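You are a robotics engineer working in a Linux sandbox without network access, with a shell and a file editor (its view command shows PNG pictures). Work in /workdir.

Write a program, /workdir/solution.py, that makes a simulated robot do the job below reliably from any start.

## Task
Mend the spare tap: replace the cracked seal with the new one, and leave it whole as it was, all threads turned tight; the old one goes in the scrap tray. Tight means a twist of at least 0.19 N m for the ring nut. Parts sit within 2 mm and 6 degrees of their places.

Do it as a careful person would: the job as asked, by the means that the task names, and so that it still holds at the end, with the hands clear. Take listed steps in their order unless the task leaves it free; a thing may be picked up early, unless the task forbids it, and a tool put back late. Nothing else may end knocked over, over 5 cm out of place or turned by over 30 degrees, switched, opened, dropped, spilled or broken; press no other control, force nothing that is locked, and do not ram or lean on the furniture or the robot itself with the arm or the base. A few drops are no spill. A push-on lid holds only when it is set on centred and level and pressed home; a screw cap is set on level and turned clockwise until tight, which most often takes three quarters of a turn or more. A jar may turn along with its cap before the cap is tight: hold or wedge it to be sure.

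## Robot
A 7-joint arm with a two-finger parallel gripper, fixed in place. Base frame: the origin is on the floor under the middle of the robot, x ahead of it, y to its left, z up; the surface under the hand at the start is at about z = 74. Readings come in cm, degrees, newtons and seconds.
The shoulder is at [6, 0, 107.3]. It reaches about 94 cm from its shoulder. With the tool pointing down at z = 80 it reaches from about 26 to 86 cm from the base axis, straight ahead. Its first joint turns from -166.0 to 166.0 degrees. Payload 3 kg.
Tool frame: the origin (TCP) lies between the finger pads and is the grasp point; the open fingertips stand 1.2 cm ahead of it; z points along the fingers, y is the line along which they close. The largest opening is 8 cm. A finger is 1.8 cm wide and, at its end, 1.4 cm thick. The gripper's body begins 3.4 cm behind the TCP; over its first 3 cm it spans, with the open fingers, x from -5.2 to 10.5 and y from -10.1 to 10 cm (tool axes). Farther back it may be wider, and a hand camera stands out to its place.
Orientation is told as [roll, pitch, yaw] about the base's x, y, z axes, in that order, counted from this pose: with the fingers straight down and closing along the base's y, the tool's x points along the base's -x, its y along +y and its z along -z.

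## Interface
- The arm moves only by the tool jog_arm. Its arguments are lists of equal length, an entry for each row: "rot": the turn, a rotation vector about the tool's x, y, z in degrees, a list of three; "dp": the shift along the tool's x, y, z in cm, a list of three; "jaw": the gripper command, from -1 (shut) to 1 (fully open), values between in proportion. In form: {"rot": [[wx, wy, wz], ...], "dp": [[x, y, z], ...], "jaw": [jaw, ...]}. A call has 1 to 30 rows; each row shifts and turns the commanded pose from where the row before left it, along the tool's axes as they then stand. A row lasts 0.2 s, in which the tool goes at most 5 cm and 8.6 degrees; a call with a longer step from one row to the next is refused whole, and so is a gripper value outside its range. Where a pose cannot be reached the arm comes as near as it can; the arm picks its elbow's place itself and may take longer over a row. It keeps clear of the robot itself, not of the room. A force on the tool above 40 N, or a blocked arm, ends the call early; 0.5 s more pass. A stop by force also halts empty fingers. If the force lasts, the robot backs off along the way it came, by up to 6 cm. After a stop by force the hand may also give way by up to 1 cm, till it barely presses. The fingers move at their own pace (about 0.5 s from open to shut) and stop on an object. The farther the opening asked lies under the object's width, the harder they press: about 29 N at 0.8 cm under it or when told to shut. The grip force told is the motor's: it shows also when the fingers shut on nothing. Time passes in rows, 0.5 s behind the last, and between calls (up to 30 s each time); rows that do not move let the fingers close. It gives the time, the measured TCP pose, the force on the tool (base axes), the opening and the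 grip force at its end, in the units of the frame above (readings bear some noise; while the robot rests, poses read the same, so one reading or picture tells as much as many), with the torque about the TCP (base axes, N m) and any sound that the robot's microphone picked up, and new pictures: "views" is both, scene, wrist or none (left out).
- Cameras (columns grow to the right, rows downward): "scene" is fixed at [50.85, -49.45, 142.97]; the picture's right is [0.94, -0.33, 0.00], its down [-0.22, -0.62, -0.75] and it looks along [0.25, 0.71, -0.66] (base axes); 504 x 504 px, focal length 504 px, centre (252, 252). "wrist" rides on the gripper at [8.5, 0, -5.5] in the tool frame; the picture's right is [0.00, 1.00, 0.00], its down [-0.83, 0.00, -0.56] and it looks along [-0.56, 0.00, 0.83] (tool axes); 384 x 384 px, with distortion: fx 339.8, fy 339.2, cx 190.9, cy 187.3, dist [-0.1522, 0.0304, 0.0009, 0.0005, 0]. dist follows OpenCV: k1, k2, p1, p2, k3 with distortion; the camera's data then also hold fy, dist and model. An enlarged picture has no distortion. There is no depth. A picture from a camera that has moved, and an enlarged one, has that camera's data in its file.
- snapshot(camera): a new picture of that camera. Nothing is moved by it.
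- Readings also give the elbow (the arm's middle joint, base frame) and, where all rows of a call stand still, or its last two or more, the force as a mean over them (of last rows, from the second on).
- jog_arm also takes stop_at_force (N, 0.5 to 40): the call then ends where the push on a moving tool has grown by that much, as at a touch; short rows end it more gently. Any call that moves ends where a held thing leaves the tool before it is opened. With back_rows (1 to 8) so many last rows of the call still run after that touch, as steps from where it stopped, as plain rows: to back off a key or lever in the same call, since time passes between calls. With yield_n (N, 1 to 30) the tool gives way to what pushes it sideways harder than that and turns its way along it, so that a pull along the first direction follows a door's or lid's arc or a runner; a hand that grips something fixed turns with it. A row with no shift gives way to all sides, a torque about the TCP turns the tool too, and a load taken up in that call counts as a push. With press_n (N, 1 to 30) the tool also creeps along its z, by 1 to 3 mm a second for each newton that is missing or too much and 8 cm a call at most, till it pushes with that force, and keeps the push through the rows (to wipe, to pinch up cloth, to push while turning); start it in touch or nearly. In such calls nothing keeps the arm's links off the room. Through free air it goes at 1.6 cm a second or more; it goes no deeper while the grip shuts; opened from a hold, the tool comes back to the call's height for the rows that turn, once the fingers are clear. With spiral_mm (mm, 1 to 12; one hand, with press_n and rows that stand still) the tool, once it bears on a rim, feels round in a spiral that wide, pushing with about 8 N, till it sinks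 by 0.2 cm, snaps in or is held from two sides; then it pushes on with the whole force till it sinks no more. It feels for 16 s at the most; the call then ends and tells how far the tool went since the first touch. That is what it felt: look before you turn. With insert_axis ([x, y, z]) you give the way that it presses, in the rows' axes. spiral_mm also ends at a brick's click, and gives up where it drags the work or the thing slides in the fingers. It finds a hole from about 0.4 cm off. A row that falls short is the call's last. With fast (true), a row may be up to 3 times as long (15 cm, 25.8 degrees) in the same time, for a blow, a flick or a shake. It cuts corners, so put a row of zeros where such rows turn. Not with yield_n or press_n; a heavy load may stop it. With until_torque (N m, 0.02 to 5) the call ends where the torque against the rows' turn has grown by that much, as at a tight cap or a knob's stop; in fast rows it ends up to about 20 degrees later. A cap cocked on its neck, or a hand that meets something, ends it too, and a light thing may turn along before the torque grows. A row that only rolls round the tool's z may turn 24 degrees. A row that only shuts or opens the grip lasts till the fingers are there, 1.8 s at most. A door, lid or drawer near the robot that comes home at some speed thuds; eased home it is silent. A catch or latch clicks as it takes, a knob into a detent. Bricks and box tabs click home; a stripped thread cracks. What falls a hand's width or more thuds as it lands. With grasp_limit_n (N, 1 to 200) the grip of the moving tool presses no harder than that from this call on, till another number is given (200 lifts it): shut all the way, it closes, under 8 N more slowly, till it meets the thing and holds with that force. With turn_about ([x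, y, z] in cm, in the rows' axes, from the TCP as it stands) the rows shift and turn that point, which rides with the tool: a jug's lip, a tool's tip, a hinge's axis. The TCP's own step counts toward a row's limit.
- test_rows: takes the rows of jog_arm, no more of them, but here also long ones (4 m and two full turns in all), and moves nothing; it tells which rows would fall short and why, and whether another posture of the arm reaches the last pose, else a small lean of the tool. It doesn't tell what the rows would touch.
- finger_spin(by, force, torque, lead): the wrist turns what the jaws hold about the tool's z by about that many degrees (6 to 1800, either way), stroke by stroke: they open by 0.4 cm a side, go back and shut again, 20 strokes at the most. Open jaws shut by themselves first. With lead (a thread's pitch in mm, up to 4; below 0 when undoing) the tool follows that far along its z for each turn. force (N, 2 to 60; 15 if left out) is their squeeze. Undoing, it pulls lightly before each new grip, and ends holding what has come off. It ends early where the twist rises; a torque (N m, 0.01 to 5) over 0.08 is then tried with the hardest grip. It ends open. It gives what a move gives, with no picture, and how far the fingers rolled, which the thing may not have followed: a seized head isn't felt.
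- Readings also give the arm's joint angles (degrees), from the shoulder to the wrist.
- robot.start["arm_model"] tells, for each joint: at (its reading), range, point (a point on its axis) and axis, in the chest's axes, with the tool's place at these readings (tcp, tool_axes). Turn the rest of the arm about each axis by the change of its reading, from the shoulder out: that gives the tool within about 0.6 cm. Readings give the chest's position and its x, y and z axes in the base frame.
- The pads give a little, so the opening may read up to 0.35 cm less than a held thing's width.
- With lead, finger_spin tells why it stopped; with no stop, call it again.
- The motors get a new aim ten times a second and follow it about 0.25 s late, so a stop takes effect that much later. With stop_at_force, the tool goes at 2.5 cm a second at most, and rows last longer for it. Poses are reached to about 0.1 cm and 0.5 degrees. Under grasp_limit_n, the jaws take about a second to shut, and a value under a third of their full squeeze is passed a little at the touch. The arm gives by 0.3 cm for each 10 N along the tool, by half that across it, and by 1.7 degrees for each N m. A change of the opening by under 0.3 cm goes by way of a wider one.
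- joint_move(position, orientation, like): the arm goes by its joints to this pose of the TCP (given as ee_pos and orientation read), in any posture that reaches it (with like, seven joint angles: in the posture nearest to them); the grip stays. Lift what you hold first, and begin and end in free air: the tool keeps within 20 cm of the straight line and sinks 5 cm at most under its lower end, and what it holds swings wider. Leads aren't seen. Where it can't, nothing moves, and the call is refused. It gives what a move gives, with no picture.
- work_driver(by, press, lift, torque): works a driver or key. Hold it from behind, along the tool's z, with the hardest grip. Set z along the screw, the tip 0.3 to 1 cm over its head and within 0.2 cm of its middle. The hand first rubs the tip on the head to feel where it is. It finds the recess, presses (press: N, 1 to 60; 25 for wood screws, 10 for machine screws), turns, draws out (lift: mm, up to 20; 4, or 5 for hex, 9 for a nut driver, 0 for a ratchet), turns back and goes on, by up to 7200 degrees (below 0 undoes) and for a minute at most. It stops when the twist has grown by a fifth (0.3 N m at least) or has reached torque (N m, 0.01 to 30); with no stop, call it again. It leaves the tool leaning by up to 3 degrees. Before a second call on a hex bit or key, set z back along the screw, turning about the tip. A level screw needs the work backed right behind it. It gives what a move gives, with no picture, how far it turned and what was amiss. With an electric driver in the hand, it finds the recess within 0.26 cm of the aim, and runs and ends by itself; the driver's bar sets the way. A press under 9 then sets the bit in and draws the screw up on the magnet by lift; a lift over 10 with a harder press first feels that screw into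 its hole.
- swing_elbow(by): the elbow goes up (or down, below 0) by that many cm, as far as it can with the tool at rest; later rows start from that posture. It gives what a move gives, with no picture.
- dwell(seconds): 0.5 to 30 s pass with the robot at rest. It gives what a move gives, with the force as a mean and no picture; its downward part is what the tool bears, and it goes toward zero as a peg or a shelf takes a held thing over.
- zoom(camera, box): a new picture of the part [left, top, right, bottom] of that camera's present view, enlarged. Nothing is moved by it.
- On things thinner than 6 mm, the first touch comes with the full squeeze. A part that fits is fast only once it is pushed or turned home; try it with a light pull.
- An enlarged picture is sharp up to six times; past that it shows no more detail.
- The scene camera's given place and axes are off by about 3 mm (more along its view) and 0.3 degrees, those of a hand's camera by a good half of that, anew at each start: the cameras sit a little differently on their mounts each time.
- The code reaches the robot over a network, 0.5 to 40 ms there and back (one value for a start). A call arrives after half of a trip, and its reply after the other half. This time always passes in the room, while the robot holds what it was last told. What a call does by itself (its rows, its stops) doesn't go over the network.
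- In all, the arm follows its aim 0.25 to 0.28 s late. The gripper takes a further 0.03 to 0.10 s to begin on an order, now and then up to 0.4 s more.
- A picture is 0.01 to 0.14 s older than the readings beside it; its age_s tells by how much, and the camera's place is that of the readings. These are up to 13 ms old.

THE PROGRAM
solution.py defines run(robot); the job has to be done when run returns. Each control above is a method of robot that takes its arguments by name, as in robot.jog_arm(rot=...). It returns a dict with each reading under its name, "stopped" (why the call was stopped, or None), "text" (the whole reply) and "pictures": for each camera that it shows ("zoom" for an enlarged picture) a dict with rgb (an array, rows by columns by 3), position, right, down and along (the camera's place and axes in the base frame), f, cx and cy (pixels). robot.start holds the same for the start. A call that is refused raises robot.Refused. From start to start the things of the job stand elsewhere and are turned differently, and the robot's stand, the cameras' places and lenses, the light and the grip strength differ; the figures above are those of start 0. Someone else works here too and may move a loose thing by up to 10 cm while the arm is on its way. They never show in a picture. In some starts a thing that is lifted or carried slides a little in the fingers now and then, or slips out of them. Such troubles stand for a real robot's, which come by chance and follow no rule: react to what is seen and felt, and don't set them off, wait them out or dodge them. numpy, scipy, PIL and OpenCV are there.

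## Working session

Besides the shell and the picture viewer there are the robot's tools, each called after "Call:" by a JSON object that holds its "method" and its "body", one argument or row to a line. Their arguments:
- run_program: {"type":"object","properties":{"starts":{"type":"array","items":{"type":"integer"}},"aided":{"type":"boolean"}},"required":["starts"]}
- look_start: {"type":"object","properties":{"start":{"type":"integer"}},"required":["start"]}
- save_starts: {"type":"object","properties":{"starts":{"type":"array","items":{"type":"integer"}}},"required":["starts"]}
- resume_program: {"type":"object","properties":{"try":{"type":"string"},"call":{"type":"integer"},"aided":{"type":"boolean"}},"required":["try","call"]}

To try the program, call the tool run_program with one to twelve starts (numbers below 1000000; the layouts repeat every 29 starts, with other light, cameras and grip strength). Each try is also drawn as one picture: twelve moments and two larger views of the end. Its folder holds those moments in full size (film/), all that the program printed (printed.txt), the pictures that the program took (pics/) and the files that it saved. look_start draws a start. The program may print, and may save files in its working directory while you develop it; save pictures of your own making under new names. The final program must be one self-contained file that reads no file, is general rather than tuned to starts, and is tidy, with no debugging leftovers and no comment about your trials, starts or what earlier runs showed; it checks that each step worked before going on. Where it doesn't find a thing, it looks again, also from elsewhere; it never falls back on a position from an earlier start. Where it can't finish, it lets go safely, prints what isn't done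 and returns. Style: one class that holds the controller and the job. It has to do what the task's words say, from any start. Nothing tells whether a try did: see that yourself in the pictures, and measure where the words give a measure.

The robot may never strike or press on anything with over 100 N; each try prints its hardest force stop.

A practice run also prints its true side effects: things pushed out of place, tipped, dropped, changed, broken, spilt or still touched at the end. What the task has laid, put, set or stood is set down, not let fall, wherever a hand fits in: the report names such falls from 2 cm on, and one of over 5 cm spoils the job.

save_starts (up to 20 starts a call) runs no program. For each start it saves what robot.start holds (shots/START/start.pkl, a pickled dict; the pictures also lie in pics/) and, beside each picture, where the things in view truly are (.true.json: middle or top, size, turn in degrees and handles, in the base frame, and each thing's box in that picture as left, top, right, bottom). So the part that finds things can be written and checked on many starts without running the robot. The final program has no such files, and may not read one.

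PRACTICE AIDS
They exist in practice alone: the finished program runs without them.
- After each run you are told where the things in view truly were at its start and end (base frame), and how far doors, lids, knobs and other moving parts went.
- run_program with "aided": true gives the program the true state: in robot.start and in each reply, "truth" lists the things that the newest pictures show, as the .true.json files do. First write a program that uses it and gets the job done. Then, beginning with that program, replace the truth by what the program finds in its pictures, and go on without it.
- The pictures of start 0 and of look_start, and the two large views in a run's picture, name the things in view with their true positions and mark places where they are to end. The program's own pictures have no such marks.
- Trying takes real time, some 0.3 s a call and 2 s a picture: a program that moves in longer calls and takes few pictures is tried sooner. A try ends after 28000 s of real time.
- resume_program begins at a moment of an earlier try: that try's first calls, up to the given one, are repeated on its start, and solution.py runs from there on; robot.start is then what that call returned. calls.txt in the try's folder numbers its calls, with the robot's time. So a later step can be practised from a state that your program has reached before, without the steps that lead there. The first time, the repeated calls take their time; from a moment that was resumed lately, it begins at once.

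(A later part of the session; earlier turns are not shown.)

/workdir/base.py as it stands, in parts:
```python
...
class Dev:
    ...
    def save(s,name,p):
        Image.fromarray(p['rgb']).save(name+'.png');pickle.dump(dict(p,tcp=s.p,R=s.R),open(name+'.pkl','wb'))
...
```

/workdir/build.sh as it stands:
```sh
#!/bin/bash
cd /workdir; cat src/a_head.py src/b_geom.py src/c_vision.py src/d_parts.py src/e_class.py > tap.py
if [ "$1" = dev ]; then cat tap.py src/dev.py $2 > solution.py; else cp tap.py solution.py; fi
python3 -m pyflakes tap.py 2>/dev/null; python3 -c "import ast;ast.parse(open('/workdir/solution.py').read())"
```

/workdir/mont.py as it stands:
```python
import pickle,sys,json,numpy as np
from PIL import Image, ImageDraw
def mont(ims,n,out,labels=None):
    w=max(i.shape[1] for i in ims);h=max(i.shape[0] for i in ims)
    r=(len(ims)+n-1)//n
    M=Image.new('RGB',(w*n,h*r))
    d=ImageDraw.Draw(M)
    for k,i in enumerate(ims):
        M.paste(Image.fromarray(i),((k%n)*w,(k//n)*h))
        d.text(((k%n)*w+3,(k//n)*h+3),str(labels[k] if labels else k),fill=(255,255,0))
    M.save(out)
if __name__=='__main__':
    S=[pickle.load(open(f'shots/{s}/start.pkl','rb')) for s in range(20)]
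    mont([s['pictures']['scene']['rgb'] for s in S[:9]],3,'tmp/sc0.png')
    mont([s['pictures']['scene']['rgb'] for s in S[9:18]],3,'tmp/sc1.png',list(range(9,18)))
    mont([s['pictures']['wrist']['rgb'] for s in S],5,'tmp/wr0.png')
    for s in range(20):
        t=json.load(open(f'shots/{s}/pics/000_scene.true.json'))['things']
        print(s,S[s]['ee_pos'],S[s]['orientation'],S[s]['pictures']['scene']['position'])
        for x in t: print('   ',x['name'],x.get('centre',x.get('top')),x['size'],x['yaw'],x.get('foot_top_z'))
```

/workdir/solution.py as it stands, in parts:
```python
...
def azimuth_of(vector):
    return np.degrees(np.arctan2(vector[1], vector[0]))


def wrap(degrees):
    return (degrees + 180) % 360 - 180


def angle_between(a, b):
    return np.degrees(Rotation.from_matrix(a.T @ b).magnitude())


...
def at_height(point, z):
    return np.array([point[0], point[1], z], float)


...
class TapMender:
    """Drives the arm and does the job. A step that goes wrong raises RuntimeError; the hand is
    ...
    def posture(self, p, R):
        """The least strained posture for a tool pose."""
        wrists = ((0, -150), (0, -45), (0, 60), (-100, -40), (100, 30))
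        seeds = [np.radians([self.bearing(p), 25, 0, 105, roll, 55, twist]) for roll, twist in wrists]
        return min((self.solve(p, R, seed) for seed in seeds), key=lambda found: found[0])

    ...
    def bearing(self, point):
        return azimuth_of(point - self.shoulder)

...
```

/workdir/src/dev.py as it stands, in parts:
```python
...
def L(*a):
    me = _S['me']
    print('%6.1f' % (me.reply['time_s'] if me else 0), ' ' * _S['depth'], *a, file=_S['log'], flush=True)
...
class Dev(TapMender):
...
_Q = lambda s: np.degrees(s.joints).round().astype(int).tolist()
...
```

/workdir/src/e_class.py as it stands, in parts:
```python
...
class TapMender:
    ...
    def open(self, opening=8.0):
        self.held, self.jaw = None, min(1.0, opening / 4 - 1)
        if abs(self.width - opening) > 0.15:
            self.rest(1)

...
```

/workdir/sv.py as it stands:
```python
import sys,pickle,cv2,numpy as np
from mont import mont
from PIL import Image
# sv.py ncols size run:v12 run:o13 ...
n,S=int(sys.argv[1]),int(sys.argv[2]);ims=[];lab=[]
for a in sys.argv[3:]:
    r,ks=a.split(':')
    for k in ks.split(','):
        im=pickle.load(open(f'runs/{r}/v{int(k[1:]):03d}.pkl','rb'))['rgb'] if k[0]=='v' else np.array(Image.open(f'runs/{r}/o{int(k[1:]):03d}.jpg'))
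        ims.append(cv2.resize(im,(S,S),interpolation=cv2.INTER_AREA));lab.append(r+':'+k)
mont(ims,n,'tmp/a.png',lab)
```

Call:
{"method": "run_program", "body": {
  "starts": [2000,2001,2002,2003,2004,2005,2006,2007,2008,2009,2010,2011]
}}

```text
start 2000: the program ran to its end; ended at 608 s after 384 calls; force stops 0; side effects: none; picture: runs/056_start2000/film.png
truly, at the start (base frame, cm): tap body middle [23.6, 66.7, 82.2], turned -64.0 degrees; new seal middle [46.0, 72.1, 74.5], turned -27.0 degrees; tap spout middle [18.0, 64.0, 82.7], turned -64.0 degrees; glide ring middle [23.5, 66.7, 85.0], turned -64.0 degrees; cover ring middle [23.6, 66.7, 87.9], turned -64.0 degrees; tap lever middle [21.1, 65.5, 90.0], turned -64.0 degrees; ring nut middle [23.6, 66.7, 86.4], turned -64.0 degrees; cracked seal middle [23.6, 66.7, 79.0], turned -64.0 degrees; scrap top [42.2, 56.0, 74.4], turned -64.0 degrees
truly, at the end (base frame, cm): tap body middle [23.6, 66.7, 82.2], turned -64.0 degrees; new seal middle [23.5, 66.7, 79.0], turned -65.0 degrees; tap spout middle [18.0, 64.2, 82.7], turned -66.0 degrees; glide ring middle [23.6, 66.7, 85.0], turned -66.0 degrees; cover ring middle [23.6, 66.8, 87.9], turned -70.0 degrees; tap lever middle [21.1, 65.5, 90.0], turned -64.0 degrees; ring nut middle [23.6, 66.7, 86.4], turned -123.0 degrees; cracked seal middle [41.7, 56.0, 74.9], turned -67.0 degrees; scrap top [42.2, 56.1, 74.4], turned -64.0 degrees; scrap tray middle [42.2, 56.1, 75.2], turned -64.0 degrees
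The tap is whole again with its new seal, and the old seal lies in the tray.

start 2001: the program ran to its end; ended at 1024 s after 667 calls; force stops 0; side effects: none; picture: runs/056_start2001/film.png
truly, at the start (base frame, cm): tap body middle [76.7, 27.7, 82.2], turned -39.0 degrees; new seal middle [69.3, -14.2, 74.5], turned -44.0 degrees; tap spout middle [72.8, 22.9, 82.7], turned -39.0 degrees; glide ring middle [76.6, 27.7, 85.0], turned -39.0 degrees; cover ring middle [76.7, 27.7, 87.9], turned -39.0 degrees; tap lever middle [74.9, 25.6, 90.0], turned -39.0 degrees; ring nut middle [76.7, 27.7, 86.4], turned -39.0 degrees; cracked seal middle [76.7, 27.7, 79.0], turned -39.0 degrees; scrap top [71.7, 8.6, 74.4], turned 107.0 degrees; scrap tray middle [71.7, 8.6, 75.2], turned 107.0 degrees
truly, at the end (base frame, cm): tap body middle [76.7, 27.7, 82.2], turned -39.0 degrees; new seal middle [76.7, 27.7, 79.0], turned -50.0 degrees; tap spout middle [72.8, 23.0, 82.7], turned -40.0 degrees; glide ring middle [76.8, 27.7, 85.0], turned -40.0 degrees; cover ring middle [76.7, 27.7, 87.9], turned -39.0 degrees; tap lever middle [74.9, 25.6, 90.0], turned -39.0 degrees; ring nut middle [76.7, 27.7, 86.4], turned -116.0 degrees; cracked seal middle [70.7, 8.5, 74.9], turned 98.0 degrees; scrap top [71.8, 8.6, 74.4], turned 107.0 degrees; scrap tray middle [71.8, 8.6, 75.2], turned 107.0 degrees
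Trying to put the old seal in the tray: the arm cannot reach its place
Trying to put the old seal in the tray: the arm cannot reach its place
Trying to put the old seal in the tray: the arm cannot reach its place
Trying to put the old seal in the tray: the arm cannot reach its place
Trying to fit the new seal: the new seal stands proud of its seat
The tap is whole again with its new seal, and the old seal lies in the tray.

start 2002: the program ran to its end; ended at 618 s after 390 calls; force stops 0; side effects: none; picture: runs/056_start2002/film.png
truly, at the start (base frame, cm): tap body middle [66.1, 26.8, 82.2], turned -121.0 degrees; new seal middle [68.5, 3.3, 74.5], turned 135.0 degrees; tap spout middle [60.8, 30.0, 82.7], turned -121.0 degrees; glide ring middle [66.0, 26.8, 85.0], turned -121.0 degrees; cover ring middle [66.1, 26.8, 87.9], turned -121.0 degrees; tap lever middle [63.7, 28.2, 90.0], turned -121.0 degrees; ring nut middle [66.1, 26.8, 86.4], turned -121.0 degrees; cracked seal middle [66.1, 26.8, 79.0], turned -121.0 degrees; scrap top [48.4, 15.0, 74.4], turned 179.0 degrees; scrap tray middle [48.4, 15.0, 75.2], turned 179.0 degrees
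truly, at the end (base frame, cm): tap body middle [66.1, 26.8, 82.2], turned -121.0 degrees; new seal middle [66.1, 26.8, 79.0], turned 132.0 degrees; tap spout middle [60.8, 30.0, 82.7], turned -122.0 degrees; glide ring middle [66.1, 26.7, 85.0], turned -122.0 degrees; cover ring middle [66.2, 26.8, 87.9], turned -121.0 degrees; tap lever middle [63.7, 28.2, 90.0], turned -121.0 degrees; ring nut middle [66.1, 26.8, 86.4], turned -124.0 degrees; cracked seal middle [47.8, 15.6, 74.9], turned -124.0 degrees; scrap top [48.4, 15.0, 74.4], turned 179.0 degrees; scrap tray middle [48.4, 15.0, 75.2], turned 179.0 degrees; leaflet middle [91.4, 23.5, 87.3], turned -91.0 degrees
The tap is whole again with its new seal, and the old seal lies in the tray.

start 2003: the program ran to its end; ended at 613 s after 386 calls; force stops 0; side effects: none; picture: runs/056_start2003/film.png
truly, at the start (base frame, cm): tap body middle [74.8, 8.5, 82.2], turned -93.0 degrees; new seal middle [61.6, -10.3, 74.5], turned 31.0 degrees; tap spout middle [68.5, 8.8, 82.7], turned -93.0 degrees; glide ring middle [74.7, 8.5, 85.0], turned -93.0 degrees; cover ring middle [74.7, 8.5, 87.9], turned -93.0 degrees; tap lever middle [72.0, 8.6, 90.0], turned -93.0 degrees; ring nut middle [74.7, 8.5, 86.4], turned -93.0 degrees; cracked seal middle [74.7, 8.5, 79.0], turned -93.0 degrees; scrap top [74.4, -12.1, 74.4], turned 107.0 degrees
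truly, at the end (base frame, cm): tap body middle [74.8, 8.5, 82.2], turned -93.0 degrees; new seal middle [74.8, 8.4, 79.0], turned -74.0 degrees; tap spout middle [68.6, 8.9, 82.7], turned -95.0 degrees; glide ring middle [74.8, 8.4, 85.0], turned -97.0 degrees; cover ring middle [74.8, 8.5, 87.9], turned -93.0 degrees; tap lever middle [72.0, 8.6, 90.0], turned -93.0 degrees; ring nut middle [74.8, 8.5, 86.4], turned -144.0 degrees; cracked seal middle [73.9, -11.5, 74.9], turned -83.0 degrees; scrap top [74.4, -12.1, 74.4], turned 107.0 degrees; scrap tray middle [74.4, -12.1, 75.2], turned 107.0 degrees; leaflet middle [97.0, -1.1, 87.3], turned -95.0 degrees
The tap is whole again with its new seal, and the old seal lies in the tray.

start 2004: the program ran to its end; ended at 646 s after 403 calls; force stops 0; side effects: none; picture: runs/056_start2004/film.png
truly, at the start (base frame, cm): tap body middle [64.4, 17.5, 82.2], turned -24.0 degrees; new seal middle [45.5, -3.1, 74.5], turned 83.0 degrees; tap spout middle [61.9, 11.9, 82.7], turned -24.0 degrees; glide ring middle [64.4, 17.5, 85.0], turned -24.0 degrees; cover ring middle [64.4, 17.5, 87.9], turned -24.0 degrees; tap lever middle [63.3, 15.0, 90.0], turned -24.0 degrees; ring nut middle [64.4, 17.5, 86.4], turned -24.0 degrees; cracked seal middle [64.4, 17.5, 79.0], turned -24.0 degrees; scrap top [67.4, -0.6, 74.4], turned -167.0 degrees
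truly, at the end (base frame, cm): tap body middle [64.4, 17.5, 82.2], turned -24.0 degrees; new seal middle [64.5, 17.5, 79.0], turned 124.0 degrees; tap spout middle [61.8, 12.0, 82.7], turned -26.0 degrees; glide ring middle [64.5, 17.5, 85.0], turned -26.0 degrees; cover ring middle [64.5, 17.5, 87.9], turned -23.0 degrees; tap lever middle [63.3, 15.0, 90.0], turned -24.0 degrees; ring nut middle [64.4, 17.5, 86.4], turned -101.0 degrees; cracked seal middle [66.9, 1.6, 74.9], turned -26.0 degrees; scrap top [67.5, -0.7, 74.4], turned -167.0 degrees; scrap tray middle [67.5, -0.7, 75.2], turned -167.0 degrees; leaflet middle [88.5, 14.9, 87.3], turned -96.0 degrees
Trying to put back the cover: the cover left the fingers
The tap is whole again with its new seal, and the old seal lies in the tray.

start 2005: the program ran to its end; ended at 631 s after 394 calls; force stops 0; side effects: none; picture: runs/056_start2005/film.png
truly, at the start (base frame, cm): tap body middle [66.6, 19.5, 82.2], turned -127.0 degrees; new seal middle [55.2, -0.2, 74.5], turned 50.0 degrees; tap spout middle [61.6, 23.2, 82.7], turned -127.0 degrees; glide ring middle [66.6, 19.5, 85.0], turned -127.0 degrees; cover ring middle [66.6, 19.5, 87.9], turned -127.0 degrees; tap lever middle [64.4, 21.1, 90.0], turned -127.0 degrees; ring nut middle [66.6, 19.5, 86.4], turned -127.0 degrees; cracked seal middle [66.6, 19.5, 79.0], turned -127.0 degrees; scrap top [68.8, -6.2, 74.4], turned -59.0 degrees
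truly, at the end (base frame, cm): tap body middle [66.6, 19.4, 82.2], turned -127.0 degrees; new seal middle [66.7, 19.4, 79.0], turned 58.0 degrees; tap spout middle [61.7, 23.1, 82.7], turned -127.0 degrees; glide ring middle [66.6, 19.4, 85.0], turned -127.0 degrees; cover ring middle [66.6, 19.5, 87.9], turned -128.0 degrees; tap lever middle [64.4, 21.1, 90.0], turned -127.0 degrees; ring nut middle [66.6, 19.4, 86.4], turned -126.0 degrees; cracked seal middle [68.5, -5.7, 74.9], turned -130.0 degrees; scrap top [68.8, -6.2, 74.4], turned -59.0 degrees; leaflet middle [91.8, 10.5, 87.3], turned -86.0 degrees; scrap tray middle [68.8, -6.2, 75.2], turned -59.0 degrees
The tap is whole again with its new seal, and the old seal lies in the tray.

start 2006: the program ran to its end; ended at 659 s after 439 calls; force stops 0; side effects: none; picture: runs/056_start2006/film.png
truly, at the start (base frame, cm): tap body middle [68.1, 20.5, 82.2], turned -145.0 degrees; new seal middle [51.6, 1.3, 74.5], turned 147.0 degrees; tap spout middle [64.5, 25.6, 82.7], turned -145.0 degrees; glide ring middle [68.1, 20.6, 85.0], turned -145.0 degrees; cover ring middle [68.1, 20.5, 87.9], turned -145.0 degrees; tap lever middle [66.5, 22.8, 90.0], turned -145.0 degrees; ring nut middle [68.1, 20.5, 86.4], turned -145.0 degrees; cracked seal middle [68.1, 20.5, 79.0], turned -145.0 degrees; scrap top [64.9, -6.2, 74.4], turned -117.0 degrees
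truly, at the end (base frame, cm): tap body middle [68.1, 20.5, 82.2], turned -145.0 degrees; new seal middle [68.2, 20.5, 79.0], turned 165.0 degrees; tap spout middle [64.6, 25.5, 82.7], turned -145.0 degrees; glide ring middle [68.1, 20.4, 85.0], turned -147.0 degrees; cover ring middle [68.1, 20.5, 87.9], turned -145.0 degrees; tap lever middle [66.6, 22.8, 90.0], turned -145.0 degrees; ring nut middle [68.1, 20.5, 86.4], turned 24.0 degrees; cracked seal middle [64.3, -5.5, 74.9], turned -153.0 degrees; scrap top [64.9, -6.2, 74.4], turned -117.0 degrees; leaflet middle [97.3, 17.5, 87.3], turned -83.0 degrees; scrap tray middle [64.9, -6.2, 75.2], turned -117.0 degrees
The tap is whole again with its new seal, and the old seal lies in the tray.

start 2007: the program ran to its end; ended at 673 s after 436 calls; force stops 0; side effects: none; picture: runs/056_start2007/film.png
truly, at the start (base frame, cm): tap body middle [76.6, 3.7, 82.2], turned -122.0 degrees; new seal middle [57.7, 11.7, 74.5], turned 100.0 degrees; tap spout middle [71.4, 7.0, 82.7], turned -122.0 degrees; glide ring middle [76.6, 3.7, 85.0], turned -122.0 degrees; cover ring middle [76.6, 3.7, 87.9], turned -122.0 degrees; tap lever middle [74.3, 5.2, 90.0], turned -122.0 degrees; ring nut middle [76.6, 3.7, 86.4], turned -122.0 degrees; cracked seal middle [76.6, 3.7, 79.0], turned -122.0 degrees; scrap top [71.2, -21.3, 74.4], turned -69.0 degrees; pump collar middle [56.0, -42.0, 75.4], turned -90.0 degrees
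truly, at the end (base frame, cm): tap body middle [76.6, 3.7, 82.2], turned -123.0 degrees; new seal middle [76.7, 3.6, 79.0], turned 87.0 degrees; tap spout middle [71.5, 7.0, 82.7], turned -124.0 degrees; glide ring middle [76.7, 3.6, 85.0], turned -123.0 degrees; cover ring middle [76.6, 3.7, 87.9], turned -123.0 degrees; tap lever middle [74.3, 5.1, 90.0], turned -123.0 degrees; ring nut middle [76.6, 3.7, 86.4], turned 101.0 degrees; cracked seal middle [70.6, -20.8, 74.9], turned -126.0 degrees; scrap top [71.2, -21.3, 74.4], turned -69.0 degrees; leaflet middle [99.9, -3.6, 87.3], turned -95.0 degrees; scrap tray middle [71.2, -21.3, 75.2], turned -69.0 degrees
The tap is whole again with its new seal, and the old seal lies in the tray.

start 2008: the program ran to its end; ended at 617 s after 385 calls; force stops 0; side effects: none; picture: runs/056_start2008/film.png
truly, at the start (base frame, cm): tap body middle [9.0, 69.9, 82.2], turned -100.0 degrees; new seal middle [14.8, 49.7, 74.5], turned 22.0 degrees; tap spout middle [2.9, 71.0, 82.7], turned -100.0 degrees; glide ring middle [8.9, 70.0, 85.0], turned -100.0 degrees; cover ring middle [9.0, 69.9, 87.9], turned -100.0 degrees; tap lever middle [6.3, 70.4, 90.0], turned -100.0 degrees; ring nut middle [9.0, 69.9, 86.4], turned -100.0 degrees; cracked seal middle [9.0, 69.9, 79.0], turned -100.0 degrees; scrap top [28.8, 61.8, 74.4], turned -57.0 degrees
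truly, at the end (base frame, cm): tap body middle [9.0, 69.9, 82.2], turned -100.0 degrees; new seal middle [9.0, 69.9, 79.0], turned 36.0 degrees; tap spout middle [3.0, 71.0, 82.7], turned -100.0 degrees; glide ring middle [9.1, 69.9, 85.0], turned -100.0 degrees; cover ring middle [9.1, 70.0, 87.9], turned -100.0 degrees; tap lever middle [6.3, 70.4, 90.0], turned -100.0 degrees; ring nut middle [9.0, 69.9, 86.4], turned -151.0 degrees; cracked seal middle [28.1, 61.6, 74.9], turned -99.0 degrees; scrap top [28.8, 61.8, 74.4], turned -57.0 degrees; scrap tray middle [28.8, 61.8, 75.2], turned -57.0 degrees; leaflet middle [32.1, 93.4, 87.3], turned -53.0 degrees
The tap is whole again with its new seal, and the old seal lies in the tray.

start 2009: the program ran to its end; ended at 596 s after 382 calls; force stops 0; side effects: none; picture: runs/056_start2009/film.png
truly, at the start (base frame, cm): tap body middle [52.8, 45.8, 82.2], turned -101.0 degrees; new seal middle [41.5, 25.6, 74.5], turned 12.0 degrees; tap spout middle [46.7, 47.0, 82.7], turned -101.0 degrees; glide ring middle [52.7, 45.8, 85.0], turned -101.0 degrees; cover ring middle [52.8, 45.8, 87.9], turned -101.0 degrees; tap lever middle [50.0, 46.3, 90.0], turned -101.0 degrees; ring nut middle [52.8, 45.8, 86.4], turned -101.0 degrees; cracked seal middle [52.8, 45.8, 79.0], turned -101.0 degrees; scrap top [56.9, 18.1, 74.4], turned -93.0 degrees
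truly, at the end (base frame, cm): tap body middle [52.8, 45.8, 82.2], turned -102.0 degrees; new seal middle [52.8, 45.8, 79.0], turned 18.0 degrees; tap spout middle [46.7, 47.0, 82.7], turned -102.0 degrees; glide ring middle [52.8, 45.7, 85.0], turned -102.0 degrees; cover ring middle [52.8, 45.8, 87.9], turned -102.0 degrees; tap lever middle [50.0, 46.3, 90.0], turned -102.0 degrees; ring nut middle [52.8, 45.8, 86.4], turned -92.0 degrees; cracked seal middle [56.0, 18.4, 74.9], turned -109.0 degrees; scrap top [56.9, 18.1, 74.4], turned -93.0 degrees; leaflet middle [79.1, 44.0, 87.3], turned -105.0 degrees; scrap tray middle [56.9, 18.1, 75.2], turned -93.0 degrees
The tap is whole again with its new seal, and the old seal lies in the tray.

start 2010: the program ran to its end; ended at 622 s after 389 calls; force stops 0; side effects: none; picture: runs/056_start2010/film.png
truly, at the start (base frame, cm): tap body middle [66.9, 21.6, 82.2], turned -72.0 degrees; new seal middle [50.2, 6.6, 74.5], turned -101.0 degrees; tap spout middle [61.0, 19.7, 82.7], turned -72.0 degrees; glide ring middle [66.8, 21.6, 85.0], turned -72.0 degrees; cover ring middle [66.9, 21.6, 87.9], turned -72.0 degrees; tap lever middle [64.2, 20.8, 90.0], turned -72.0 degrees; ring nut middle [66.9, 21.6, 86.4], turned -72.0 degrees; cracked seal middle [66.9, 21.6, 79.0], turned -72.0 degrees; scrap top [66.8, -4.0, 74.4], turned -126.0 degrees
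truly, at the end (base frame, cm): tap body middle [66.9, 21.6, 82.2], turned -72.0 degrees; new seal middle [66.9, 21.6, 79.0], turned 157.0 degrees; tap spout middle [61.0, 19.8, 82.7], turned -73.0 degrees; glide ring middle [66.9, 21.6, 85.0], turned -73.0 degrees; cover ring middle [66.9, 21.7, 87.9], turned -72.0 degrees; tap lever middle [64.2, 20.8, 90.0], turned -72.0 degrees; ring nut middle [66.9, 21.6, 86.4], turned -83.0 degrees; cracked seal middle [66.4, -3.5, 74.9], turned -64.0 degrees; scrap top [66.9, -4.0, 74.4], turned -126.0 degrees; scrap tray middle [66.9, -4.0, 75.2], turned -126.0 degrees; leaflet middle [93.4, 16.6, 87.3], turned -96.0 degrees
The tap is whole again with its new seal, and the old seal lies in the tray.

start 2011: the program ran to its end; ended at 622 s after 394 calls; force stops 0; side effects: none; picture: runs/056_start2011/film.png
truly, at the start (base frame, cm): tap body middle [71.8, 10.5, 82.2], turned -61.0 degrees; new seal middle [55.7, -10.6, 74.5], turned 96.0 degrees; tap spout middle [66.3, 7.6, 82.7], turned -61.0 degrees; glide ring middle [71.7, 10.5, 85.0], turned -61.0 degrees; cover ring middle [71.8, 10.5, 87.9], turned -61.0 degrees; tap lever middle [69.3, 9.2, 90.0], turned -61.0 degrees; ring nut middle [71.8, 10.5, 86.4], turned -61.0 degrees; cracked seal middle [71.8, 10.5, 79.0], turned -61.0 degrees; scrap top [69.6, -13.0, 74.4], turned 15.0 degrees
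truly, at the end (base frame, cm): tap body middle [71.8, 10.5, 82.2], turned -62.0 degrees; new seal middle [71.8, 10.5, 79.0], turned -8.0 degrees; tap spout middle [66.4, 7.6, 82.7], turned -62.0 degrees; glide ring middle [71.8, 10.5, 85.0], turned -62.0 degrees; cover ring middle [71.9, 10.5, 87.9], turned -62.0 degrees; tap lever middle [69.3, 9.2, 90.0], turned -62.0 degrees; ring nut middle [71.8, 10.5, 86.4], turned -71.0 degrees; cracked seal middle [69.0, -12.3, 74.9], turned -51.0 degrees; scrap top [69.6, -13.0, 74.4], turned 15.0 degrees; scrap tray middle [69.6, -13.0, 75.2], turned 15.0 degrees; leaflet middle [96.3, 8.6, 87.3], turned -79.0 degrees
The tap is whole again with its new seal, and the old seal lies in the tray.
```

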